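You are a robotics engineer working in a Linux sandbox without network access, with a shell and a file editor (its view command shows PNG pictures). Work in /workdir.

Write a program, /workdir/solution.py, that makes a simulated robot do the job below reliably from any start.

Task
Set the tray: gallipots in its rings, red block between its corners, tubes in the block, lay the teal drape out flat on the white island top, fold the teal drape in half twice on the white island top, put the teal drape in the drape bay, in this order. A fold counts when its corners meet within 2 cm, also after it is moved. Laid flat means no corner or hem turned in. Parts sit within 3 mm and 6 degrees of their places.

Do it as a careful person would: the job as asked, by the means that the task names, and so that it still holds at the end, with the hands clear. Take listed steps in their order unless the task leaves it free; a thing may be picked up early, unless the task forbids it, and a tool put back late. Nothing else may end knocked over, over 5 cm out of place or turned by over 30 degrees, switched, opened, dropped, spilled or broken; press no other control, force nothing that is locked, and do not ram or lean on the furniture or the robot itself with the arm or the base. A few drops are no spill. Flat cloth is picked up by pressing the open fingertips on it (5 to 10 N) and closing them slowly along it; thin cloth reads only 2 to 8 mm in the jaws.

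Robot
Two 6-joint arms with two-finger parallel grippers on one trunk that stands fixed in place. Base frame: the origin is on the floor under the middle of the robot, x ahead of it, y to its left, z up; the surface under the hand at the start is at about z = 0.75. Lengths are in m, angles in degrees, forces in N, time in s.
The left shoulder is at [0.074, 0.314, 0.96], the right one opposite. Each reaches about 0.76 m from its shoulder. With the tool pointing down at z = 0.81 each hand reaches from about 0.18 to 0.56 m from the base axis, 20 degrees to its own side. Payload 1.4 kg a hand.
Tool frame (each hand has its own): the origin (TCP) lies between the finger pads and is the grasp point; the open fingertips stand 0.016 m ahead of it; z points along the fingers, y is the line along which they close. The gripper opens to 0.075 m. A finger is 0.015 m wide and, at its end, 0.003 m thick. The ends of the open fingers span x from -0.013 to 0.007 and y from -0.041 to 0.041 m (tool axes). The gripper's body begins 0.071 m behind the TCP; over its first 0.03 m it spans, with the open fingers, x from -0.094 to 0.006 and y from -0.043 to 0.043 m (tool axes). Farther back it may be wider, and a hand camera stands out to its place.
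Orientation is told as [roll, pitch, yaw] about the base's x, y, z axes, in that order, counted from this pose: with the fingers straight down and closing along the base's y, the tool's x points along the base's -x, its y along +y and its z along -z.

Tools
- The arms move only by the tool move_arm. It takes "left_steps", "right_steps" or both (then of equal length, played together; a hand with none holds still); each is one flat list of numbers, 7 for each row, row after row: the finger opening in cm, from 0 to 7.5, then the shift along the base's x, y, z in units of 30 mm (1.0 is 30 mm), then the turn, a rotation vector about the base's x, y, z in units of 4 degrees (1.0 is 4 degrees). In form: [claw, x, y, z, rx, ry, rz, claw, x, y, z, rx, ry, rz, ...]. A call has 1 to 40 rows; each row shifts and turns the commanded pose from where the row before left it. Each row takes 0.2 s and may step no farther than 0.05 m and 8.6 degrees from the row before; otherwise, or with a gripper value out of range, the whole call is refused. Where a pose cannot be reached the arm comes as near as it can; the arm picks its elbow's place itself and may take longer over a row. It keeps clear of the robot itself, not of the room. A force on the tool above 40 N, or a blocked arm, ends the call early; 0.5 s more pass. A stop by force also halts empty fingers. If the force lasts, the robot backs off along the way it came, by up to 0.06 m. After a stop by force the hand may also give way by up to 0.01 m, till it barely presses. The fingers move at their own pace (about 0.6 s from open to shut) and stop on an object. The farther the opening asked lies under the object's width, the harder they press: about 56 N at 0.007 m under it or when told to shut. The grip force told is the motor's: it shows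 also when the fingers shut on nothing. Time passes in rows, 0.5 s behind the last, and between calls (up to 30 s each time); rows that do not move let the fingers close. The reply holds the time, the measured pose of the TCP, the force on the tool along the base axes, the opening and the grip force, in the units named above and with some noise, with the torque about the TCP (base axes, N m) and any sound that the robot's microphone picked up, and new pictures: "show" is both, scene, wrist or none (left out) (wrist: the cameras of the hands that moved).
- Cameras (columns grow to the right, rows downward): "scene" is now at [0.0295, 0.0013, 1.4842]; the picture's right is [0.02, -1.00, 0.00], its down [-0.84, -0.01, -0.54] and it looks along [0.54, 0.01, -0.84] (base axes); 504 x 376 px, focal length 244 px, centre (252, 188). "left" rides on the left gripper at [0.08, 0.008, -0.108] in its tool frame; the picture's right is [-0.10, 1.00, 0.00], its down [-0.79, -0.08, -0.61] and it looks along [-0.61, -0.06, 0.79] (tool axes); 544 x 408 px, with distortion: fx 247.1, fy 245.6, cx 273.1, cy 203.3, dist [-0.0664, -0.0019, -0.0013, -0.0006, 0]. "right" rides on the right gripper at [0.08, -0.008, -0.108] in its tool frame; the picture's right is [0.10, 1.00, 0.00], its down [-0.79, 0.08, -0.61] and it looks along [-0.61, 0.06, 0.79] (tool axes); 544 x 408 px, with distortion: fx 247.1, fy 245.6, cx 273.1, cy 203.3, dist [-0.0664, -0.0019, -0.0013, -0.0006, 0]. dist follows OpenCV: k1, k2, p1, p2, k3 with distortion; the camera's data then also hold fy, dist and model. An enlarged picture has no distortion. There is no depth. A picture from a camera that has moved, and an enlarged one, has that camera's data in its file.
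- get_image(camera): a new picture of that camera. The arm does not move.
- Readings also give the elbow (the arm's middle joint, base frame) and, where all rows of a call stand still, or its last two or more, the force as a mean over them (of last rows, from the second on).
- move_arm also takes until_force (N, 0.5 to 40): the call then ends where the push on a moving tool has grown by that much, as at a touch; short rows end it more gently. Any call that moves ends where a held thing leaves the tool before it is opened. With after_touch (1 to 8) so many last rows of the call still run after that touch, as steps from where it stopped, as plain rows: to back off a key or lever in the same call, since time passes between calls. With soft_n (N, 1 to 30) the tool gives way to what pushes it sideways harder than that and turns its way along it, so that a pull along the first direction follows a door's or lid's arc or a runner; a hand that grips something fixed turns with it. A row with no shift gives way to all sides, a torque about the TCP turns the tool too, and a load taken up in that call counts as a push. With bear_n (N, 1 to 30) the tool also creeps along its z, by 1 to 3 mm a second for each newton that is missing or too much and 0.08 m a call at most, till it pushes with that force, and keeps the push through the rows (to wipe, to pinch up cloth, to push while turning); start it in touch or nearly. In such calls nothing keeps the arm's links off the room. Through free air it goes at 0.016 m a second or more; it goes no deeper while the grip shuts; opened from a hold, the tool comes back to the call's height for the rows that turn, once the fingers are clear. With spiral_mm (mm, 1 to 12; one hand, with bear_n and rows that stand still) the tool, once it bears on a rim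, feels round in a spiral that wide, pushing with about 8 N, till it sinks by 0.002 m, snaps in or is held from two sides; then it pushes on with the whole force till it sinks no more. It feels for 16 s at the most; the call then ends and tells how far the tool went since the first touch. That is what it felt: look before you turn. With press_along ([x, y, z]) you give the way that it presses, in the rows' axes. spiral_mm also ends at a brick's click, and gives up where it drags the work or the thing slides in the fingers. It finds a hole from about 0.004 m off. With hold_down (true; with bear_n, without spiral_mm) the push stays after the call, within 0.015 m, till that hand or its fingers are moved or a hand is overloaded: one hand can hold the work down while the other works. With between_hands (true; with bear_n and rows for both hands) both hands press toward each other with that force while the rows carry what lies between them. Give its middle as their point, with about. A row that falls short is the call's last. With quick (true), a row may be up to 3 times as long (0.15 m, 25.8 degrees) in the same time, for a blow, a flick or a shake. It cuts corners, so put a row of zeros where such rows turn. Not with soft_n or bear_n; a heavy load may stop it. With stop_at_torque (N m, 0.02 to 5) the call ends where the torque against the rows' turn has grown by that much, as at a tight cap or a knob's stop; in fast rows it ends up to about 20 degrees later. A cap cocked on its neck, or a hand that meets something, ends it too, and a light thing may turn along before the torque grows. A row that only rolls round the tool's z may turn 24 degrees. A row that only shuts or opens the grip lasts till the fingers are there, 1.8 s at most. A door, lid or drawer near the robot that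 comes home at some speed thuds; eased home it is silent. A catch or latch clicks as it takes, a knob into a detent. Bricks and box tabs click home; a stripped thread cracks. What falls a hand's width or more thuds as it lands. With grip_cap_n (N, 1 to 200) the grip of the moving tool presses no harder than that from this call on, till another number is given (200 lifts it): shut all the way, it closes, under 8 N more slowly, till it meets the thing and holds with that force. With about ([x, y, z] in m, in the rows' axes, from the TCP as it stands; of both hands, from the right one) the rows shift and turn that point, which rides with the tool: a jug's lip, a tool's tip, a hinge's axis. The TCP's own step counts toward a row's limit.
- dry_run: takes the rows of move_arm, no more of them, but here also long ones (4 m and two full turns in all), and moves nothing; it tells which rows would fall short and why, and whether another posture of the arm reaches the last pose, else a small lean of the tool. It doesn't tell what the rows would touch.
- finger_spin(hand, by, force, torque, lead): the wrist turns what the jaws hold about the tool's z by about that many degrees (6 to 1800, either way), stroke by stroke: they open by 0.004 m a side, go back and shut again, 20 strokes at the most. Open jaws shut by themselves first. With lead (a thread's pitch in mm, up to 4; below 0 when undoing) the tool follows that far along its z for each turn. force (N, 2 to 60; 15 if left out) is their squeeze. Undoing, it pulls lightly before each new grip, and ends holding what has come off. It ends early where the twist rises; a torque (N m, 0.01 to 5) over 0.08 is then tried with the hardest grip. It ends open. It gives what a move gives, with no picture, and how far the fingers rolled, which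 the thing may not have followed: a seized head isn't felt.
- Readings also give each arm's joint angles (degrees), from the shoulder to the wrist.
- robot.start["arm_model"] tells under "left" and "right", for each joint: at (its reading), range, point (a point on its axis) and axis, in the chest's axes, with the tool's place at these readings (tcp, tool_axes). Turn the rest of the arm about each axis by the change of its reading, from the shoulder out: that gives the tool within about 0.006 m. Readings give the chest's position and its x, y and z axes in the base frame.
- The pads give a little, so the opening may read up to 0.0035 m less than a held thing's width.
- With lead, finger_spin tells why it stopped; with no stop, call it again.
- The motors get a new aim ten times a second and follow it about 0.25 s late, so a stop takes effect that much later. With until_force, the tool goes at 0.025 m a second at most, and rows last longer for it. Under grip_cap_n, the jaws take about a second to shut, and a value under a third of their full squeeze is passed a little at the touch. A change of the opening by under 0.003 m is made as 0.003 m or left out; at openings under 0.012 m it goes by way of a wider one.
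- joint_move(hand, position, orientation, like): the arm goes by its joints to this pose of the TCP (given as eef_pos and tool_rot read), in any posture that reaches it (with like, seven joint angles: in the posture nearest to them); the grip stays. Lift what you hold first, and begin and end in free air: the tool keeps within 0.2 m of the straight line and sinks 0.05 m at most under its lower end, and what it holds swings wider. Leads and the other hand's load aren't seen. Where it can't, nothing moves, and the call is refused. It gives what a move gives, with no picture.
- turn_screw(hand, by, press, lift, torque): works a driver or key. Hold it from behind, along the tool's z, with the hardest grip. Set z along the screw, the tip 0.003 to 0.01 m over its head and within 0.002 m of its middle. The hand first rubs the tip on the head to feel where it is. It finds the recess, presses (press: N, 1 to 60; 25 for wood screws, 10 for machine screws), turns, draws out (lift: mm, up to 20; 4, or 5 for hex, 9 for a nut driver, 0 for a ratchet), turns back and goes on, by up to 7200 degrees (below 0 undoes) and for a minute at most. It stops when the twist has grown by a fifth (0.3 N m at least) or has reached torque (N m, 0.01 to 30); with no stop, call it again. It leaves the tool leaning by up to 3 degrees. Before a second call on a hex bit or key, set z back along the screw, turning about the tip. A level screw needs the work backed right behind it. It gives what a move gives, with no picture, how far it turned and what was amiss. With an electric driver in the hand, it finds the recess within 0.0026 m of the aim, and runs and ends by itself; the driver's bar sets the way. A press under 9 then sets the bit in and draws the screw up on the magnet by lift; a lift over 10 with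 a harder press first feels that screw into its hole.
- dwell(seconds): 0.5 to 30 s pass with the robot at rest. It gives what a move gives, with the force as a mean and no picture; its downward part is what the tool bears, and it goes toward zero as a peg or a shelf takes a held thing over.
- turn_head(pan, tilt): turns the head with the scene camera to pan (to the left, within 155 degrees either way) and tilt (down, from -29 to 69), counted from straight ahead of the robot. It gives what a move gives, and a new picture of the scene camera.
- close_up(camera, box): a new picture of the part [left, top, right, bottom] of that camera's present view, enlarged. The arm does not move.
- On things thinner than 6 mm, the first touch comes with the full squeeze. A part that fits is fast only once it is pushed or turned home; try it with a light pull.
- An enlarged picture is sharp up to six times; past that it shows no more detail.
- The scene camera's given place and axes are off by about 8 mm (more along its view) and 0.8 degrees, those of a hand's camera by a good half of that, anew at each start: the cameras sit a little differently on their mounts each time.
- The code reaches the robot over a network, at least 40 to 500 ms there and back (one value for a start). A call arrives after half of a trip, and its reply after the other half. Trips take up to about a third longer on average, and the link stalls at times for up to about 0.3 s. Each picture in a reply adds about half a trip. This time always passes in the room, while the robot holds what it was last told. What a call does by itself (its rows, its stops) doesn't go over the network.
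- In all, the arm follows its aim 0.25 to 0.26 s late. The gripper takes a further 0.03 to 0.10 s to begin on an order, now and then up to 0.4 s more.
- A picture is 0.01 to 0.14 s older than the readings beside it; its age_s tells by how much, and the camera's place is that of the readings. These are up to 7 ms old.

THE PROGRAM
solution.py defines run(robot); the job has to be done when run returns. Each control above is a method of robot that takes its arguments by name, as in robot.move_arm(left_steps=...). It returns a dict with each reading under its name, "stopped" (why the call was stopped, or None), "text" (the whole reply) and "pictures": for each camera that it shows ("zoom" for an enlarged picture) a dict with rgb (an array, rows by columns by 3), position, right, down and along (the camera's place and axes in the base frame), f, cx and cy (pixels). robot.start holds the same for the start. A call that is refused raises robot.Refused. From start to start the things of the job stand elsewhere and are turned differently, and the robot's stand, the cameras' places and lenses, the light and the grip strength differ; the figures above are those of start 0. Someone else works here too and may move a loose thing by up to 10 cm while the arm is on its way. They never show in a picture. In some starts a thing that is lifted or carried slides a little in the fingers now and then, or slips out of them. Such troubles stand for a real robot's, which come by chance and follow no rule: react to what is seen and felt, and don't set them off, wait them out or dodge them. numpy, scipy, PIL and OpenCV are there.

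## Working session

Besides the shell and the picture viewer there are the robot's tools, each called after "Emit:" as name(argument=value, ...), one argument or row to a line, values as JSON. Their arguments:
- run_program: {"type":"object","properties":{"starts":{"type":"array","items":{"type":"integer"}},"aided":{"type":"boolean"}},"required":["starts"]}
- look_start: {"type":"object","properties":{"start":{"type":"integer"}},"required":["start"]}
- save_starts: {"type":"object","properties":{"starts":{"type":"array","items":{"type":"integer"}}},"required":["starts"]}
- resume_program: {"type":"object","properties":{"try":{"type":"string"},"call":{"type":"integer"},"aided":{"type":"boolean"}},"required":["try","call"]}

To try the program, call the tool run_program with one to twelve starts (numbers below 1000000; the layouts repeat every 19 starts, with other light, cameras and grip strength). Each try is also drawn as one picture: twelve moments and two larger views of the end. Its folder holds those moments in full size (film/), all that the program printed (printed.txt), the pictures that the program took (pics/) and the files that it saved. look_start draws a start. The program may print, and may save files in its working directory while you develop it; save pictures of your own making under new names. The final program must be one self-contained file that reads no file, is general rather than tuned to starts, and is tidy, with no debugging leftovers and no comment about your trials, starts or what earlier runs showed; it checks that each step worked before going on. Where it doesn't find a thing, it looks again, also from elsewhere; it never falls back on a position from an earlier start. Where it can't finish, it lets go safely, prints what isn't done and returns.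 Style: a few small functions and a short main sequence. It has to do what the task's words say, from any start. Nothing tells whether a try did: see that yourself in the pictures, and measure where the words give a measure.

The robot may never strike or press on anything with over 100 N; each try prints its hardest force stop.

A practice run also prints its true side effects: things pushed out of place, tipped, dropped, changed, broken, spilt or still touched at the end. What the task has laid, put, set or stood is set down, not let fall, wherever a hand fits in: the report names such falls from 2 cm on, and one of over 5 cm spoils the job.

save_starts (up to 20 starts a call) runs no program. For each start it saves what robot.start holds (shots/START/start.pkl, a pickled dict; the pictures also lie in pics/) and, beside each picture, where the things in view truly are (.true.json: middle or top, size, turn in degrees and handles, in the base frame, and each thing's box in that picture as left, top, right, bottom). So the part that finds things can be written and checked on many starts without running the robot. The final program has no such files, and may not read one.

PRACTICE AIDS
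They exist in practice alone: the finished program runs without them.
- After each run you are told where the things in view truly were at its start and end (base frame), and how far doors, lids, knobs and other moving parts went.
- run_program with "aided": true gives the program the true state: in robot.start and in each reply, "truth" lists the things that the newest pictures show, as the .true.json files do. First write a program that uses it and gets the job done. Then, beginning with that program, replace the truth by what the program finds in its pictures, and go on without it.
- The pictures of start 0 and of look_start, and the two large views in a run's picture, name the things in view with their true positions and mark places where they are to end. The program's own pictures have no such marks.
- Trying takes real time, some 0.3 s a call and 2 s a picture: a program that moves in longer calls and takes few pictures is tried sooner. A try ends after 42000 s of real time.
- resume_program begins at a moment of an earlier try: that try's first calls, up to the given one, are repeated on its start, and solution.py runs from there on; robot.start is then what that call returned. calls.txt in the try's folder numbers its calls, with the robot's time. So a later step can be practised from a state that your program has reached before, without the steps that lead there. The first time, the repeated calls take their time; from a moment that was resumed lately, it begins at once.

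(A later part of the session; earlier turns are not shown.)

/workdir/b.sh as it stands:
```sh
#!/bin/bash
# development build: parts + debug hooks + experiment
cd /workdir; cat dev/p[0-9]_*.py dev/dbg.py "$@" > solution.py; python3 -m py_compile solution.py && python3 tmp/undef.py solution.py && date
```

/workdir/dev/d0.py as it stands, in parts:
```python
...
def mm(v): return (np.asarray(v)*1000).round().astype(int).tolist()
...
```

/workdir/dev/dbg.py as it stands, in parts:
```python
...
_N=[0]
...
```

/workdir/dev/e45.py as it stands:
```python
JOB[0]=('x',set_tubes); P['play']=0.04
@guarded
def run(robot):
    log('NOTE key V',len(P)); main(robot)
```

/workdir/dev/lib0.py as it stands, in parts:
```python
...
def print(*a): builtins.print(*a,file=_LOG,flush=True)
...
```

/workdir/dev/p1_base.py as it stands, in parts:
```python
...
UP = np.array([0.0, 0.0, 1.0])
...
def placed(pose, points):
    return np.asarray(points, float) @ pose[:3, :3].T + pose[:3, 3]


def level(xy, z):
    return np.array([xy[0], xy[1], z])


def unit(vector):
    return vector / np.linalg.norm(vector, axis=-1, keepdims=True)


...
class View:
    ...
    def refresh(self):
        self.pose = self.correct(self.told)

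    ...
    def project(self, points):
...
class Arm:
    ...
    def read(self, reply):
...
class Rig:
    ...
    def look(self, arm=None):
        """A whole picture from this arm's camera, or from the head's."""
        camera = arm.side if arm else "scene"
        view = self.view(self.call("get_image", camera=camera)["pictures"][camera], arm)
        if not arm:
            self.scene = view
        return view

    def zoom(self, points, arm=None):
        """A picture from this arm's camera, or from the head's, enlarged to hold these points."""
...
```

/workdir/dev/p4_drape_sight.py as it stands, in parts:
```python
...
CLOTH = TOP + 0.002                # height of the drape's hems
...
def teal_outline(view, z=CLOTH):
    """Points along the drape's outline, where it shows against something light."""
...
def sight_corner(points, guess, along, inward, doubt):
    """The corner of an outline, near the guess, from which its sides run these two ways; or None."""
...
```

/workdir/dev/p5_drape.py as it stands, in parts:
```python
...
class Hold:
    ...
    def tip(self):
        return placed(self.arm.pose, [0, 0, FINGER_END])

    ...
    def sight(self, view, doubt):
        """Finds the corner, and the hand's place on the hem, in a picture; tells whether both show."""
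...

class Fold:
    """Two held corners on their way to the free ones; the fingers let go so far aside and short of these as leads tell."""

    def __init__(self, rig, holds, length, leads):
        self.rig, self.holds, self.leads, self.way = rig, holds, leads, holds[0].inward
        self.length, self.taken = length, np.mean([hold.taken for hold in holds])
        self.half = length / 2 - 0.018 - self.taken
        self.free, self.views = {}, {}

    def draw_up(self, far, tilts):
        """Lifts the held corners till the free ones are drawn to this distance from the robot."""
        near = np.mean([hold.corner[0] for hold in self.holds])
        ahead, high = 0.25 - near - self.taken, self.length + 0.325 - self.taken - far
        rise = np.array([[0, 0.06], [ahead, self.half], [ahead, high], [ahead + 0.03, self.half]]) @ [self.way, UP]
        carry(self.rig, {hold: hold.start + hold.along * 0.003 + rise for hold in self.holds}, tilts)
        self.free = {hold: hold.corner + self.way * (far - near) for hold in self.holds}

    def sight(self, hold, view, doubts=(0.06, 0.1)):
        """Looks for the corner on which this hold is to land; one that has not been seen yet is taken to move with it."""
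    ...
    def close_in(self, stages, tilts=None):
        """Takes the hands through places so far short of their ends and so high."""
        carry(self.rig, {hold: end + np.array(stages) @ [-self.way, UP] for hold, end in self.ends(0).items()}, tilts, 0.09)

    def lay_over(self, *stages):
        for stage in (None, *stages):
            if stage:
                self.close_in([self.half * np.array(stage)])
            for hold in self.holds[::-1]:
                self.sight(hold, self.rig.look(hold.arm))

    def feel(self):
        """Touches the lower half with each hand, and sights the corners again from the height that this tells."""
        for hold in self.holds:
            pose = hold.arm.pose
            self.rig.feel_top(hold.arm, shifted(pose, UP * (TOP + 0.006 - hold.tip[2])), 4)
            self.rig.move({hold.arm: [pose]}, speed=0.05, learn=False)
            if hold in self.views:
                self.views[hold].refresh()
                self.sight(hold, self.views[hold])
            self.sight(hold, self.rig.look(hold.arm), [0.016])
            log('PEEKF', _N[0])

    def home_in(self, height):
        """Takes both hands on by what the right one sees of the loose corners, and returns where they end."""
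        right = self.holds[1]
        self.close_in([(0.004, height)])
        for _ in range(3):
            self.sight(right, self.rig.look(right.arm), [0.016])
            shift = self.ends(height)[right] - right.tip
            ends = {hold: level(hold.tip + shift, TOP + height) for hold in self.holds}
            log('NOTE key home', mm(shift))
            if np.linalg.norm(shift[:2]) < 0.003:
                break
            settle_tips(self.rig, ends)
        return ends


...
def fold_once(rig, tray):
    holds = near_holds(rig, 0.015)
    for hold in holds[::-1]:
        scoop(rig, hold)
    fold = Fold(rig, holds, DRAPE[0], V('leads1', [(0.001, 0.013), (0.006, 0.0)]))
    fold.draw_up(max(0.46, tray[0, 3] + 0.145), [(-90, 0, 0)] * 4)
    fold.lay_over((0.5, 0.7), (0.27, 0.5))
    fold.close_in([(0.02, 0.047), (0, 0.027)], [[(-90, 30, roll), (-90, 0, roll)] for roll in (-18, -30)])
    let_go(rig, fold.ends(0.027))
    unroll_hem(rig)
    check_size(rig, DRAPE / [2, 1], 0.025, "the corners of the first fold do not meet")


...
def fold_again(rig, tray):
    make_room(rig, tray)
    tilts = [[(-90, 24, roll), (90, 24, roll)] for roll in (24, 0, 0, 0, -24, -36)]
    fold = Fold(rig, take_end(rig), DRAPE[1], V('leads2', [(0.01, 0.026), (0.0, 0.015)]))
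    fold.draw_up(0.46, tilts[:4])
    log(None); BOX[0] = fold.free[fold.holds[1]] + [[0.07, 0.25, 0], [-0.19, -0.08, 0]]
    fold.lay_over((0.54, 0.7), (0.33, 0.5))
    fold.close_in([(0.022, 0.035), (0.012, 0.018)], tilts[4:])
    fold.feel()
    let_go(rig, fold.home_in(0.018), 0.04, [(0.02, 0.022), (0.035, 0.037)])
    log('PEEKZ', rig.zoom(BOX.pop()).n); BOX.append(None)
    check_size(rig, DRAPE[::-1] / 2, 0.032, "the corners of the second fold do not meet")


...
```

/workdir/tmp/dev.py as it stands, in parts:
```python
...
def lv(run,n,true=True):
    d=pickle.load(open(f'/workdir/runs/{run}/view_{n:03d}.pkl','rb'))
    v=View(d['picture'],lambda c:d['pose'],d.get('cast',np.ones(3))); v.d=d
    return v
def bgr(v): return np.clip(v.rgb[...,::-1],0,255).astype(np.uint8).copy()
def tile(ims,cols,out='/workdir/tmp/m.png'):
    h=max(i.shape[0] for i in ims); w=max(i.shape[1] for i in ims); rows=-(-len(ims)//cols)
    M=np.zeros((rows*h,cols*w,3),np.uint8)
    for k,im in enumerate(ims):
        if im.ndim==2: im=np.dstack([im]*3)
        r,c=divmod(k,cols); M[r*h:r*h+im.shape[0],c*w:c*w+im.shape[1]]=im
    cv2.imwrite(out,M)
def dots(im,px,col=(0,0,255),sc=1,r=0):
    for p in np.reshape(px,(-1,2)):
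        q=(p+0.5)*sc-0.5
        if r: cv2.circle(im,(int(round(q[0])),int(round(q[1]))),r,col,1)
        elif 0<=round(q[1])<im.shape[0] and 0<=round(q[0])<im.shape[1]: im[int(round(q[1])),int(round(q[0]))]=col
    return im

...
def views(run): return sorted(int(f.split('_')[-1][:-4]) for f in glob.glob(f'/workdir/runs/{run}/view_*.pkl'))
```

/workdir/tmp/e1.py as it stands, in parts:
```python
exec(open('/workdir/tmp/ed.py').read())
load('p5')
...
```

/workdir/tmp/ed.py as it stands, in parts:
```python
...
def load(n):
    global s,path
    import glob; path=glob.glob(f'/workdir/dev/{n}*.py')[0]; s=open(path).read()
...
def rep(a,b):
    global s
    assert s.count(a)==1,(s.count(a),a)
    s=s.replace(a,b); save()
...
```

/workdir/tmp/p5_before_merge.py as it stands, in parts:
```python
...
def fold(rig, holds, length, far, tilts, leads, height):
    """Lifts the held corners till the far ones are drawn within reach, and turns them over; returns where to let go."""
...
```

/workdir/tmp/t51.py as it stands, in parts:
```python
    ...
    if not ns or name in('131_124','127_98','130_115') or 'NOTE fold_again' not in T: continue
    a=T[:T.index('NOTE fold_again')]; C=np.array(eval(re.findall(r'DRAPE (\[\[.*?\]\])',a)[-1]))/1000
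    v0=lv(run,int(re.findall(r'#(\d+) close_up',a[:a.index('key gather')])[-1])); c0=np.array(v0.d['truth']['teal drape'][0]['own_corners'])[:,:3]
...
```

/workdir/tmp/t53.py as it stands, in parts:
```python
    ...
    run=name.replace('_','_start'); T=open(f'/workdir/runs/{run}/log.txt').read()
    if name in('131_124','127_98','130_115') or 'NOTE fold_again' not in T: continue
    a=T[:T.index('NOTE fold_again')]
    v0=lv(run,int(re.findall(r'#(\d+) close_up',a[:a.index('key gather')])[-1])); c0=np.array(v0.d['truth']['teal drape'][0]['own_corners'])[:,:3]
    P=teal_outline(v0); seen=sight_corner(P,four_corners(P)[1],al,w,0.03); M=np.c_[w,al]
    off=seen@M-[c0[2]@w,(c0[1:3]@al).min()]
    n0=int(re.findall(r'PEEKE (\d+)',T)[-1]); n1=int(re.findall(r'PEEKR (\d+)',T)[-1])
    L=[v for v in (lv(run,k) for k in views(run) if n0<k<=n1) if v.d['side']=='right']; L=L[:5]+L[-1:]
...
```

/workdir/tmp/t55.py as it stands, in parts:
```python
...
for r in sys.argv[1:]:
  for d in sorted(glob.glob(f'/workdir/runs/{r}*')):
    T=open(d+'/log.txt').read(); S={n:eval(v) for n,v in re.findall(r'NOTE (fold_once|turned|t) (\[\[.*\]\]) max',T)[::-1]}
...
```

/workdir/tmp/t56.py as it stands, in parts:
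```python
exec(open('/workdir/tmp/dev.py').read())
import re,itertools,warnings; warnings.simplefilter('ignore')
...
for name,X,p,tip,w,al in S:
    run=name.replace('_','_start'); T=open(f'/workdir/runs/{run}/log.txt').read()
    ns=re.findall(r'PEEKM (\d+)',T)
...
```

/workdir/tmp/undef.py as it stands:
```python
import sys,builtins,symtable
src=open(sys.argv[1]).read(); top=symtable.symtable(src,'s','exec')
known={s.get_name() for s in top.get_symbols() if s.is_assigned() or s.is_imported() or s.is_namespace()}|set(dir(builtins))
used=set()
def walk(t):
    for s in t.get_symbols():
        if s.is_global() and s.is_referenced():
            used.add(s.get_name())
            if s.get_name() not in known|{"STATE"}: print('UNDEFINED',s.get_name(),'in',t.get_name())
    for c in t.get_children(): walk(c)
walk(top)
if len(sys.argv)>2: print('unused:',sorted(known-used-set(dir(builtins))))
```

View /workdir/tmp/m.png

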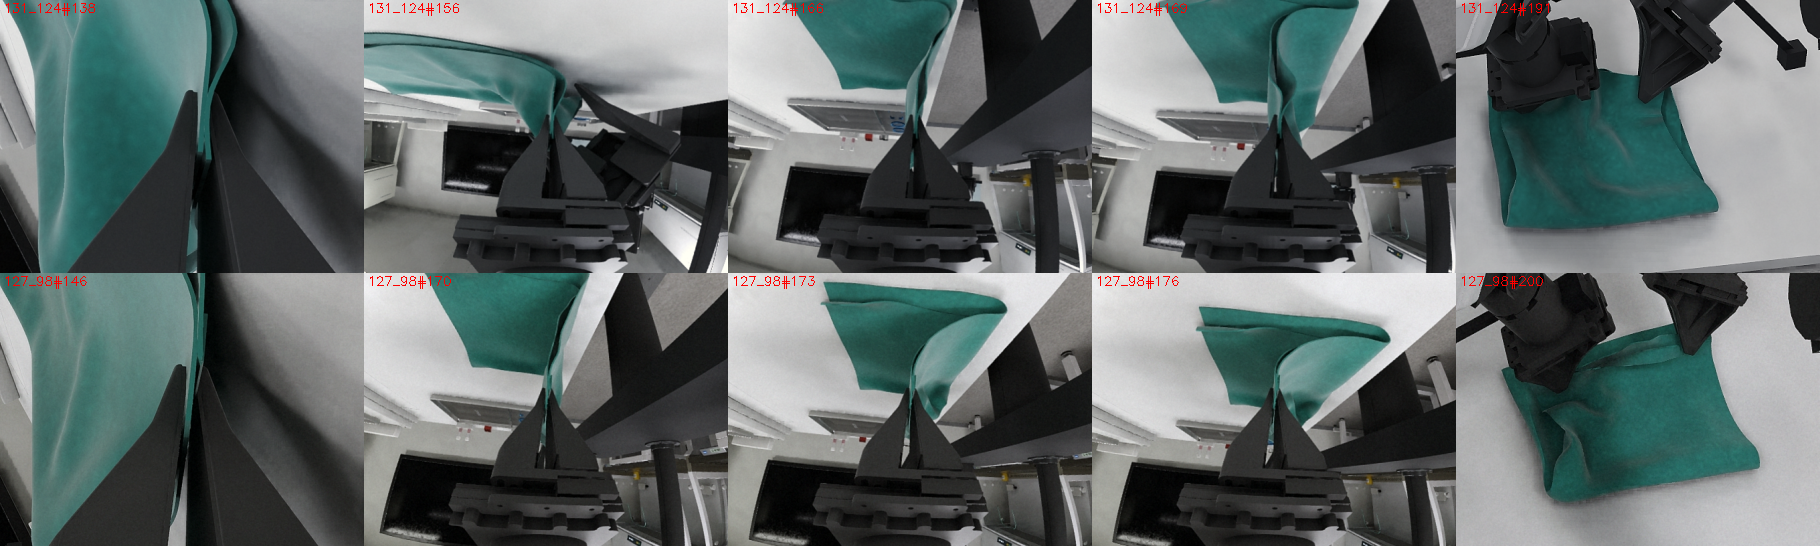

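```bash
cd /workdir && cat > tmp/t57.py <<'E'
exec(open('/workdir/tmp/dev.py').read())
import re
def log(*a): pass
ims=[]
for a in sys.argv[1:]:
    run=a.replace('_','_start'); T=open(f'/workdir/runs/{run}/log.txt').read()
    n0=int(re.findall(r'PEEKE (\d+)',T)[-1]); n1=int(re.findall(r'PEEKR (\d+)',T)[-1])
    L=[v for v in (lv(run,k) for k in views(run) if n0<k<=n1) if v.d['side']=='right']
    for v in L[2:5]+L[-1:]:
        tool=v.d['tool']; tip=placed(tool,[0,0,0.016]); w=unit(level(tool[:3,1],0)); w*=np.sign(w[0]); al=np.cross(UP,w); p=teal_outline(v)
        g=level(tip,CLOTH)+w*(0.029+(0.047 if v is L[2] else 0))-al*0.023; c=sight_corner(p,g,al,-w,0.04)
        print(run,v.d['n'],None if c is None else ((c-g)*1000).round())
        im=dots(bgr(v),v.project(p),(0,255,255)); dots(im,v.project(np.array([g])),(255,0,0),r=4)
        if c is not None: dots(im,v.project(np.array([c])),r=4)
        ims.append(cv2.resize(im[:250,100:420],None,fx=1.4,fy=1.4))
tile(ims,4)
E
python3 tmp/t57.py 131_124 127_98
```

```text
131_start124 172 None
131_start124 182 None
131_start124 184 [  7. -39.   0.]
131_start124 192 [ 11. -32.   0.]
127_start98 176 [4. 1. 0.]
127_start98 188 [20. -0.  0.]
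127_start98 190 [19.  2.  0.]
127_start98 201 [19.  5.  0.]
```

View /workdir/tmp/m.png

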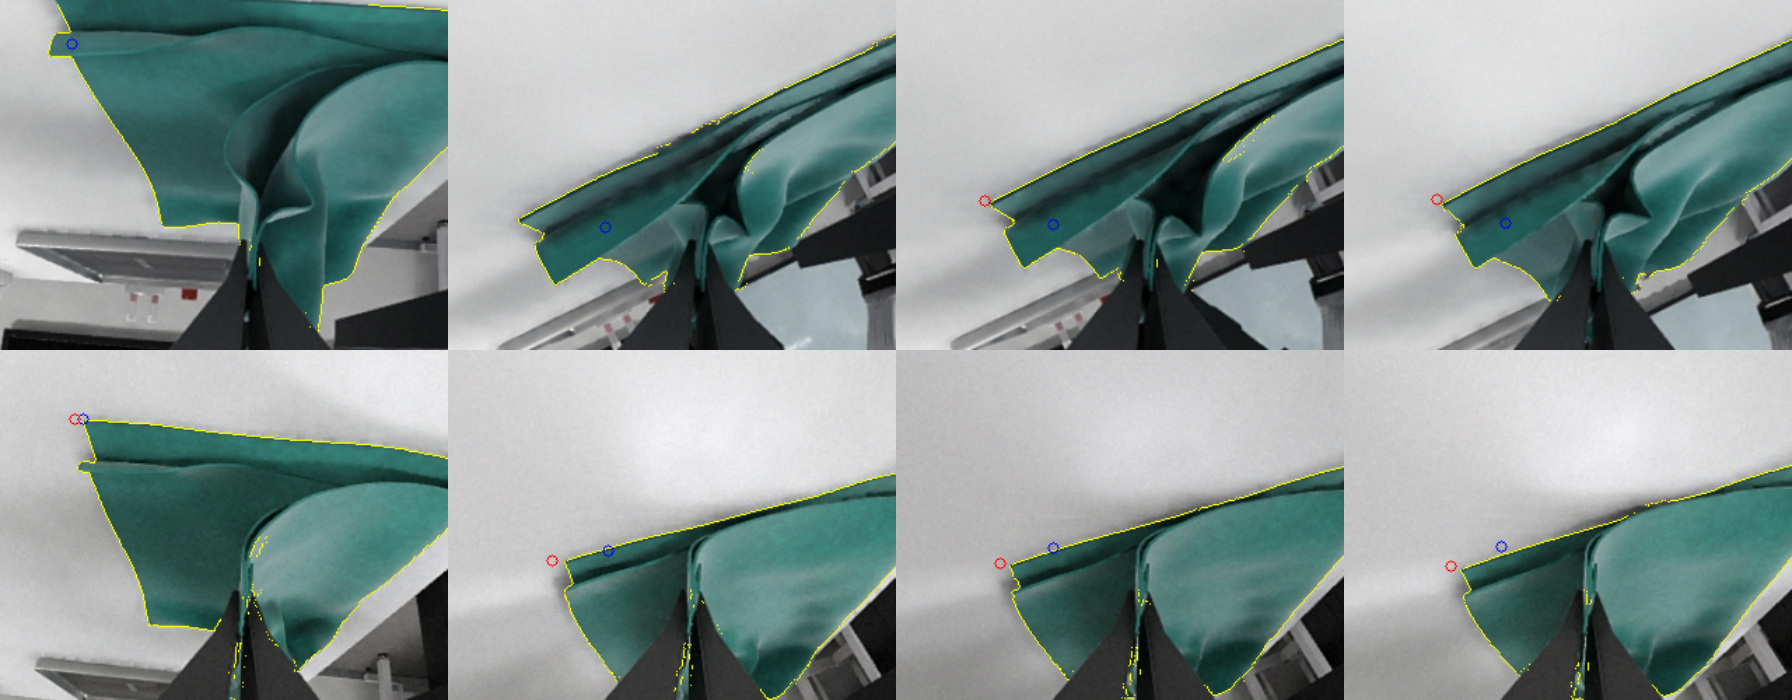

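```bash
cd /workdir && cat > tmp/t58.py <<'E'
# effect of the homing moves
exec(open('/workdir/tmp/dev.py').read())
import re
def log(*a): pass
np.set_printoptions(precision=0); R=[]
for d in sorted(sum((glob.glob(f'/workdir/runs/{r}*') for r in sys.argv[1:]),[])):
    run=d.split('/')[-1]; T=open(d+'/log.txt').read()
    if 'PEEKR' not in T or 'NOTE fold_again' not in T: continue
    n0=int(re.findall(r'PEEKE (\d+)',T)[-1]); n1=int(re.findall(r'PEEKR (\d+)',T)[-1])
    L=[v for v in (lv(run,k) for k in views(run) if n0<k<=n1) if v.d['side']=='right']; L=[L[2],L[3],L[4],L[-1]]
    C=np.array([v.d['truth']['teal drape'][0]['own_corners'] for v in L])[:,:,:3]*1000
    tips=np.array([[placed(p,[0,0,.016]) for p in v.d['arms']] for v in L])*1000
    F=np.array(eval(re.findall(r'DRAPE (\[\[.*?\]\])',T[:T.index('NOTE fold_again')])[-1]))
    m=lambda c:((c[1]+c[2])/2-c[3])[:2]
    R.append(np.r_[(tips[3,1]-tips[1,1])[:2],(C[3,3]-C[1,3])[:2],m(C[3])-m(C[1]),m(F)-m(C[3]),(tips[1,1]-tips[0,1])[:2],(C[1,3]-C[0,3])[:2],(tips[1,0]-tips[0,0])[:2],(tips[3,0]-tips[3,1])[:2]]); r=R[-1]
    print(run.replace('start',''),'close_in tipR',r[8:10],'tipL',r[12:14],'drift',r[10:12],'| home tip',r[:2],'drift',r[2:4],'dm',r[4:6],'release',r[6:8],'span',r[14:16],'final',m(F))
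R=np.array(R); np.set_printoptions(precision=2)
for k in(0,1): print([np.polyfit(R[:,k],R[:,j+k],1) for j in(2,4,6)],np.polyfit(R[:,4+k],R[:,6+k],1))
E
python3 tmp/t58.py 127 131 | sed 's/\. / /g; s/\.\]/]/g; s/  */ /g'
```

```text
127_100 close_in tipR [37 3] tipL [ 32 -12] drift [ 0 -1] | home tip [21 -9] drift [7 0] dm [12 -4] release [26 4] span [-29 150] final [ 4 -8]
127_104 close_in tipR [44 0] tipL [30 -7] drift [5 1] | home tip [25 -7] drift [17 3] dm [ 7 -7] release [28 5] span [-32 148] final [ 3 -10]
127_110 close_in tipR [33 1] tipL [39 -6] drift [ 4 11] | home tip [43 14] drift [27 14] dm [17 0] release [24 2] span [-10 149] final [-1 -5]
127_111 close_in tipR [38 -2] tipL [44 0] drift [-2 0] | home tip [ 6 -10] drift [0 0] dm [ 8 -6] release [17 4] span [ 7 146] final [-1 -6]
127_114 close_in tipR [35 0] tipL [38 -2] drift [-1 -1] | home tip [ 13 -10] drift [4 1] dm [ 8 -5] release [24 1] span [-16 148] final [ 2 -8]
127_116 close_in tipR [40 3] tipL [34 4] drift [-1 -4] | home tip [12 -9] drift [8 2] dm [ 3 -7] release [25 3] span [-35 149] final [-0 4]
127_117 close_in tipR [31 1] tipL [31 2] drift [2 3] | home tip [31 -7] drift [10 -1] dm [18 -4] release [23 -2] span [ -1 148] final [-0 -4]
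127_118 close_in tipR [32 0] tipL [35 -3] drift [5 9] | home tip [18 -6] drift [3 0] dm [14 -1] release [22 0] span [ -3 145] final [ -4 -16]
127_119 close_in tipR [41 1] tipL [ 34 -10] drift [0 0] | home tip [21 -5] drift [15 4] dm [ 6 -6] release [22 0] span [-23 135] final [-0 8]
127_98 close_in tipR [39 3] tipL [53 1] drift [6 3] | home tip [31 -3] drift [28 6] dm [ 0 -8] release [28 1] span [-14 138] final [-12 -10]
131_110 close_in tipR [37 -6] tipL [35 -6] drift [1 0] | home tip [14 -1] drift [1 0] dm [14 -2] release [16 -8] span [ 10 143] final [ 0 -12]
131_114 close_in tipR [37 -1] tipL [43 -1] drift [-2 1] | home tip [10 -5] drift [0 0] dm [ 9 -4] release [22 -4] span [ 8 149] final [ 3 -9]
131_116 close_in tipR [37 -1] tipL [41 5] drift [0 2] | home tip [14 -9] drift [5 0] dm [10 -8] release [22 -2] span [ -4 152] final [ -3 -14]
131_117 close_in tipR [36 4] tipL [34 1] drift [-1 4] | home tip [ 27 -11] drift [16 -1] dm [ 8 -2] release [24 0] span [-11 145] final [-0 -8]
131_119 close_in tipR [41 -0] tipL [36 -3] drift [-2 0] | home tip [ 6 -10] drift [1 0] dm [ 4 -6] release [22 2] span [ -8 140] final [ 2 -6]
131_120 close_in tipR [33 -0] tipL [37 -1] drift [3 8] | home tip [25 10] drift [11 8] dm [12 2] release [20 -4] span [-15 136] final [ -5 -15]
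131_121 close_in tipR [ 34 -19] tipL [31 -0] drift [7 6] | home tip [21 -1] drift [7 3] dm [12 -2] release [25 -4] span [ 7 161] final [ 6 -9]
131_122 close_in tipR [34 0] tipL [38 -9] drift [-1 -2] | home tip [ 13 -12] drift [ 2 -1] dm [ 12 -10] release [20 -2] span [ -8 155] final [ -0 -15]
131_123 close_in tipR [42 1] tipL [38 0] drift [-2 0] | home tip [ 11 -11] drift [3 0] dm [ 7 -11] release [26 2] span [ -6 140] final [-1 -8]
131_124 close_in tipR [34 1] tipL [39 -0] drift [9 1] | home tip [11 -3] drift [5 0] dm [ 8 -2] release [26 -0] span [ 15 124] final [-6 16]
131_125 close_in tipR [35 -2] tipL [46 -5] drift [-1 1] | home tip [21 -0] drift [5 0] dm [16 2] release [24 -2] span [ -2 155] final [ 2 -5]
131_82 close_in tipR [37 1] tipL [38 -3] drift [-2 0] | home tip [ 5 -6] drift [3 3] dm [ 0 -8] release [26 0] span [ -9 143] final [ 2 -1]
[array([ 0.72, -5.06]), array([0.24, 5.06]), array([ 0.09, 21.61])] [-0.25 25.64]
[array([0.46, 4.23]), array([ 0.39, -2.48]), array([-0.13, -0.76])] [-0.27 -1.32]
```

```bash
cd /workdir && cp dev/p5_drape.py tmp/p5_137.py && cat tmp/ed.py && cat > tmp/e.py <<'E'
exec(open('/workdir/tmp/ed.py').read())
load('p5')
rep('''    def lay_over(self, *stages):
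        for stage in (None, *stages):
            if stage:
                self.close_in([self.half * np.array(stage)])
            for hold in self.holds[::-1]:
                self.sight(hold, self.rig.look(hold.arm))
''','''    def look(self):
        for hold in self.holds[::-1]:
            self.sight(hold, self.rig.look(hold.arm))
        log(peek_held(self))

    def lay_over(self, *stages):
        for stage in stages:
            self.close_in([self.half * np.array(stage)])
            self.look()
''')
rep('''        self.free = {hold: hold.corner + self.way * (far - near) for hold in self.holds}
''','''        self.free = {hold: hold.corner + self.way * (far - near) for hold in self.holds}
        self.look()
''')
rep('''        """Touches the lower half with each hand, and sights the corners again from the height that this tells."""''','''        """Touches the lower half with each hand, to learn how high the hands really are."""''')
rep('''            if hold in self.views:
                self.views[hold].refresh()
                self.sight(hold, self.views[hold])
            self.sight(hold, self.rig.look(hold.arm), [0.016])
            log('PEEKF', _N[0])
''','')
rep('''            self.sight(right, self.rig.look(right.arm), [0.016])
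''','''            self.sight(right, self.rig.look(right.arm), [0.04])
''')
rep('''        self.close_in([(0.004, height)])
''','''        self.close_in([(0.022, 0.035), (0.004, height)])
        log(peek_held(self))
''')
rep('''class Fold:''','''def overhang(rig, hold):
    """How far the held corner stands out beside the fingers, told by the way its side flares out towards them."""
    points = teal_outline(rig.zoom(hold.tip + np.outer([-0.06, 0.06], [1, 1, 0])), hold.tip[2])
    ahead, out = ((points - hold.tip) @ np.c_[hold.inward, -hold.along]).T
    side = (np.abs(ahead - 0.004) < 0.021) & (np.abs(out - 0.025) < 0.025)
    if side.sum() < 20:
        return hold.reach
    flare = np.polyfit(ahead[side], out[side], 1)[0] * np.ptp(ahead[side])
    log('NOTE key flare', mm(flare)); log('PEEKF', _N[0])
    return np.clip(0.017 + 1.25 * flare, 0.014, 0.038)


class Fold:''')
rep('''    fold.feel()
''','''    fold.feel()
    fold.holds[1].reach = overhang(rig, fold.holds[1])
    fold.lay_over((0.33, 0.5))
''')
rep("[(0.001, 0.013), (0.006, 0.0)]","[(-0.002, 0.013), (0.009, -0.003)]")
E
python3 tmp/e.py; cat >> dev/d0.py <<'E'
def peek_held(fold):
    h=fold.holds[1]
    if fold.length<0.4: log('PEEKG',fold.rig.zoom(h.tip+np.outer([-0.06,0.06],[1,1,0])).n)
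E
./b.sh dev/d0.py dev/e45.py; diff tmp/p5_137.py dev/p5_drape.py | wc -l
```

```text
import re
def load(n):
    global s,path
    import glob; path=glob.glob(f'/workdir/dev/{n}*.py')[0]; s=open(path).read()
def save(): open(path,'w').write(s)
def rep(a,b):
    global s
    assert s.count(a)==1,(s.count(a),a)
    s=s.replace(a,b); save()
def cut(name,new=''):
    global s
    m=re.search(rf'^def {name}\(.*?(?=^[^\s]|\Z)',s[:],re.S|re.M); s=s[:m.start()]+(new.strip('\n')+'\n\n\n' if new else '')+s[m.end():]; save()
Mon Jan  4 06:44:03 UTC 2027
57
```

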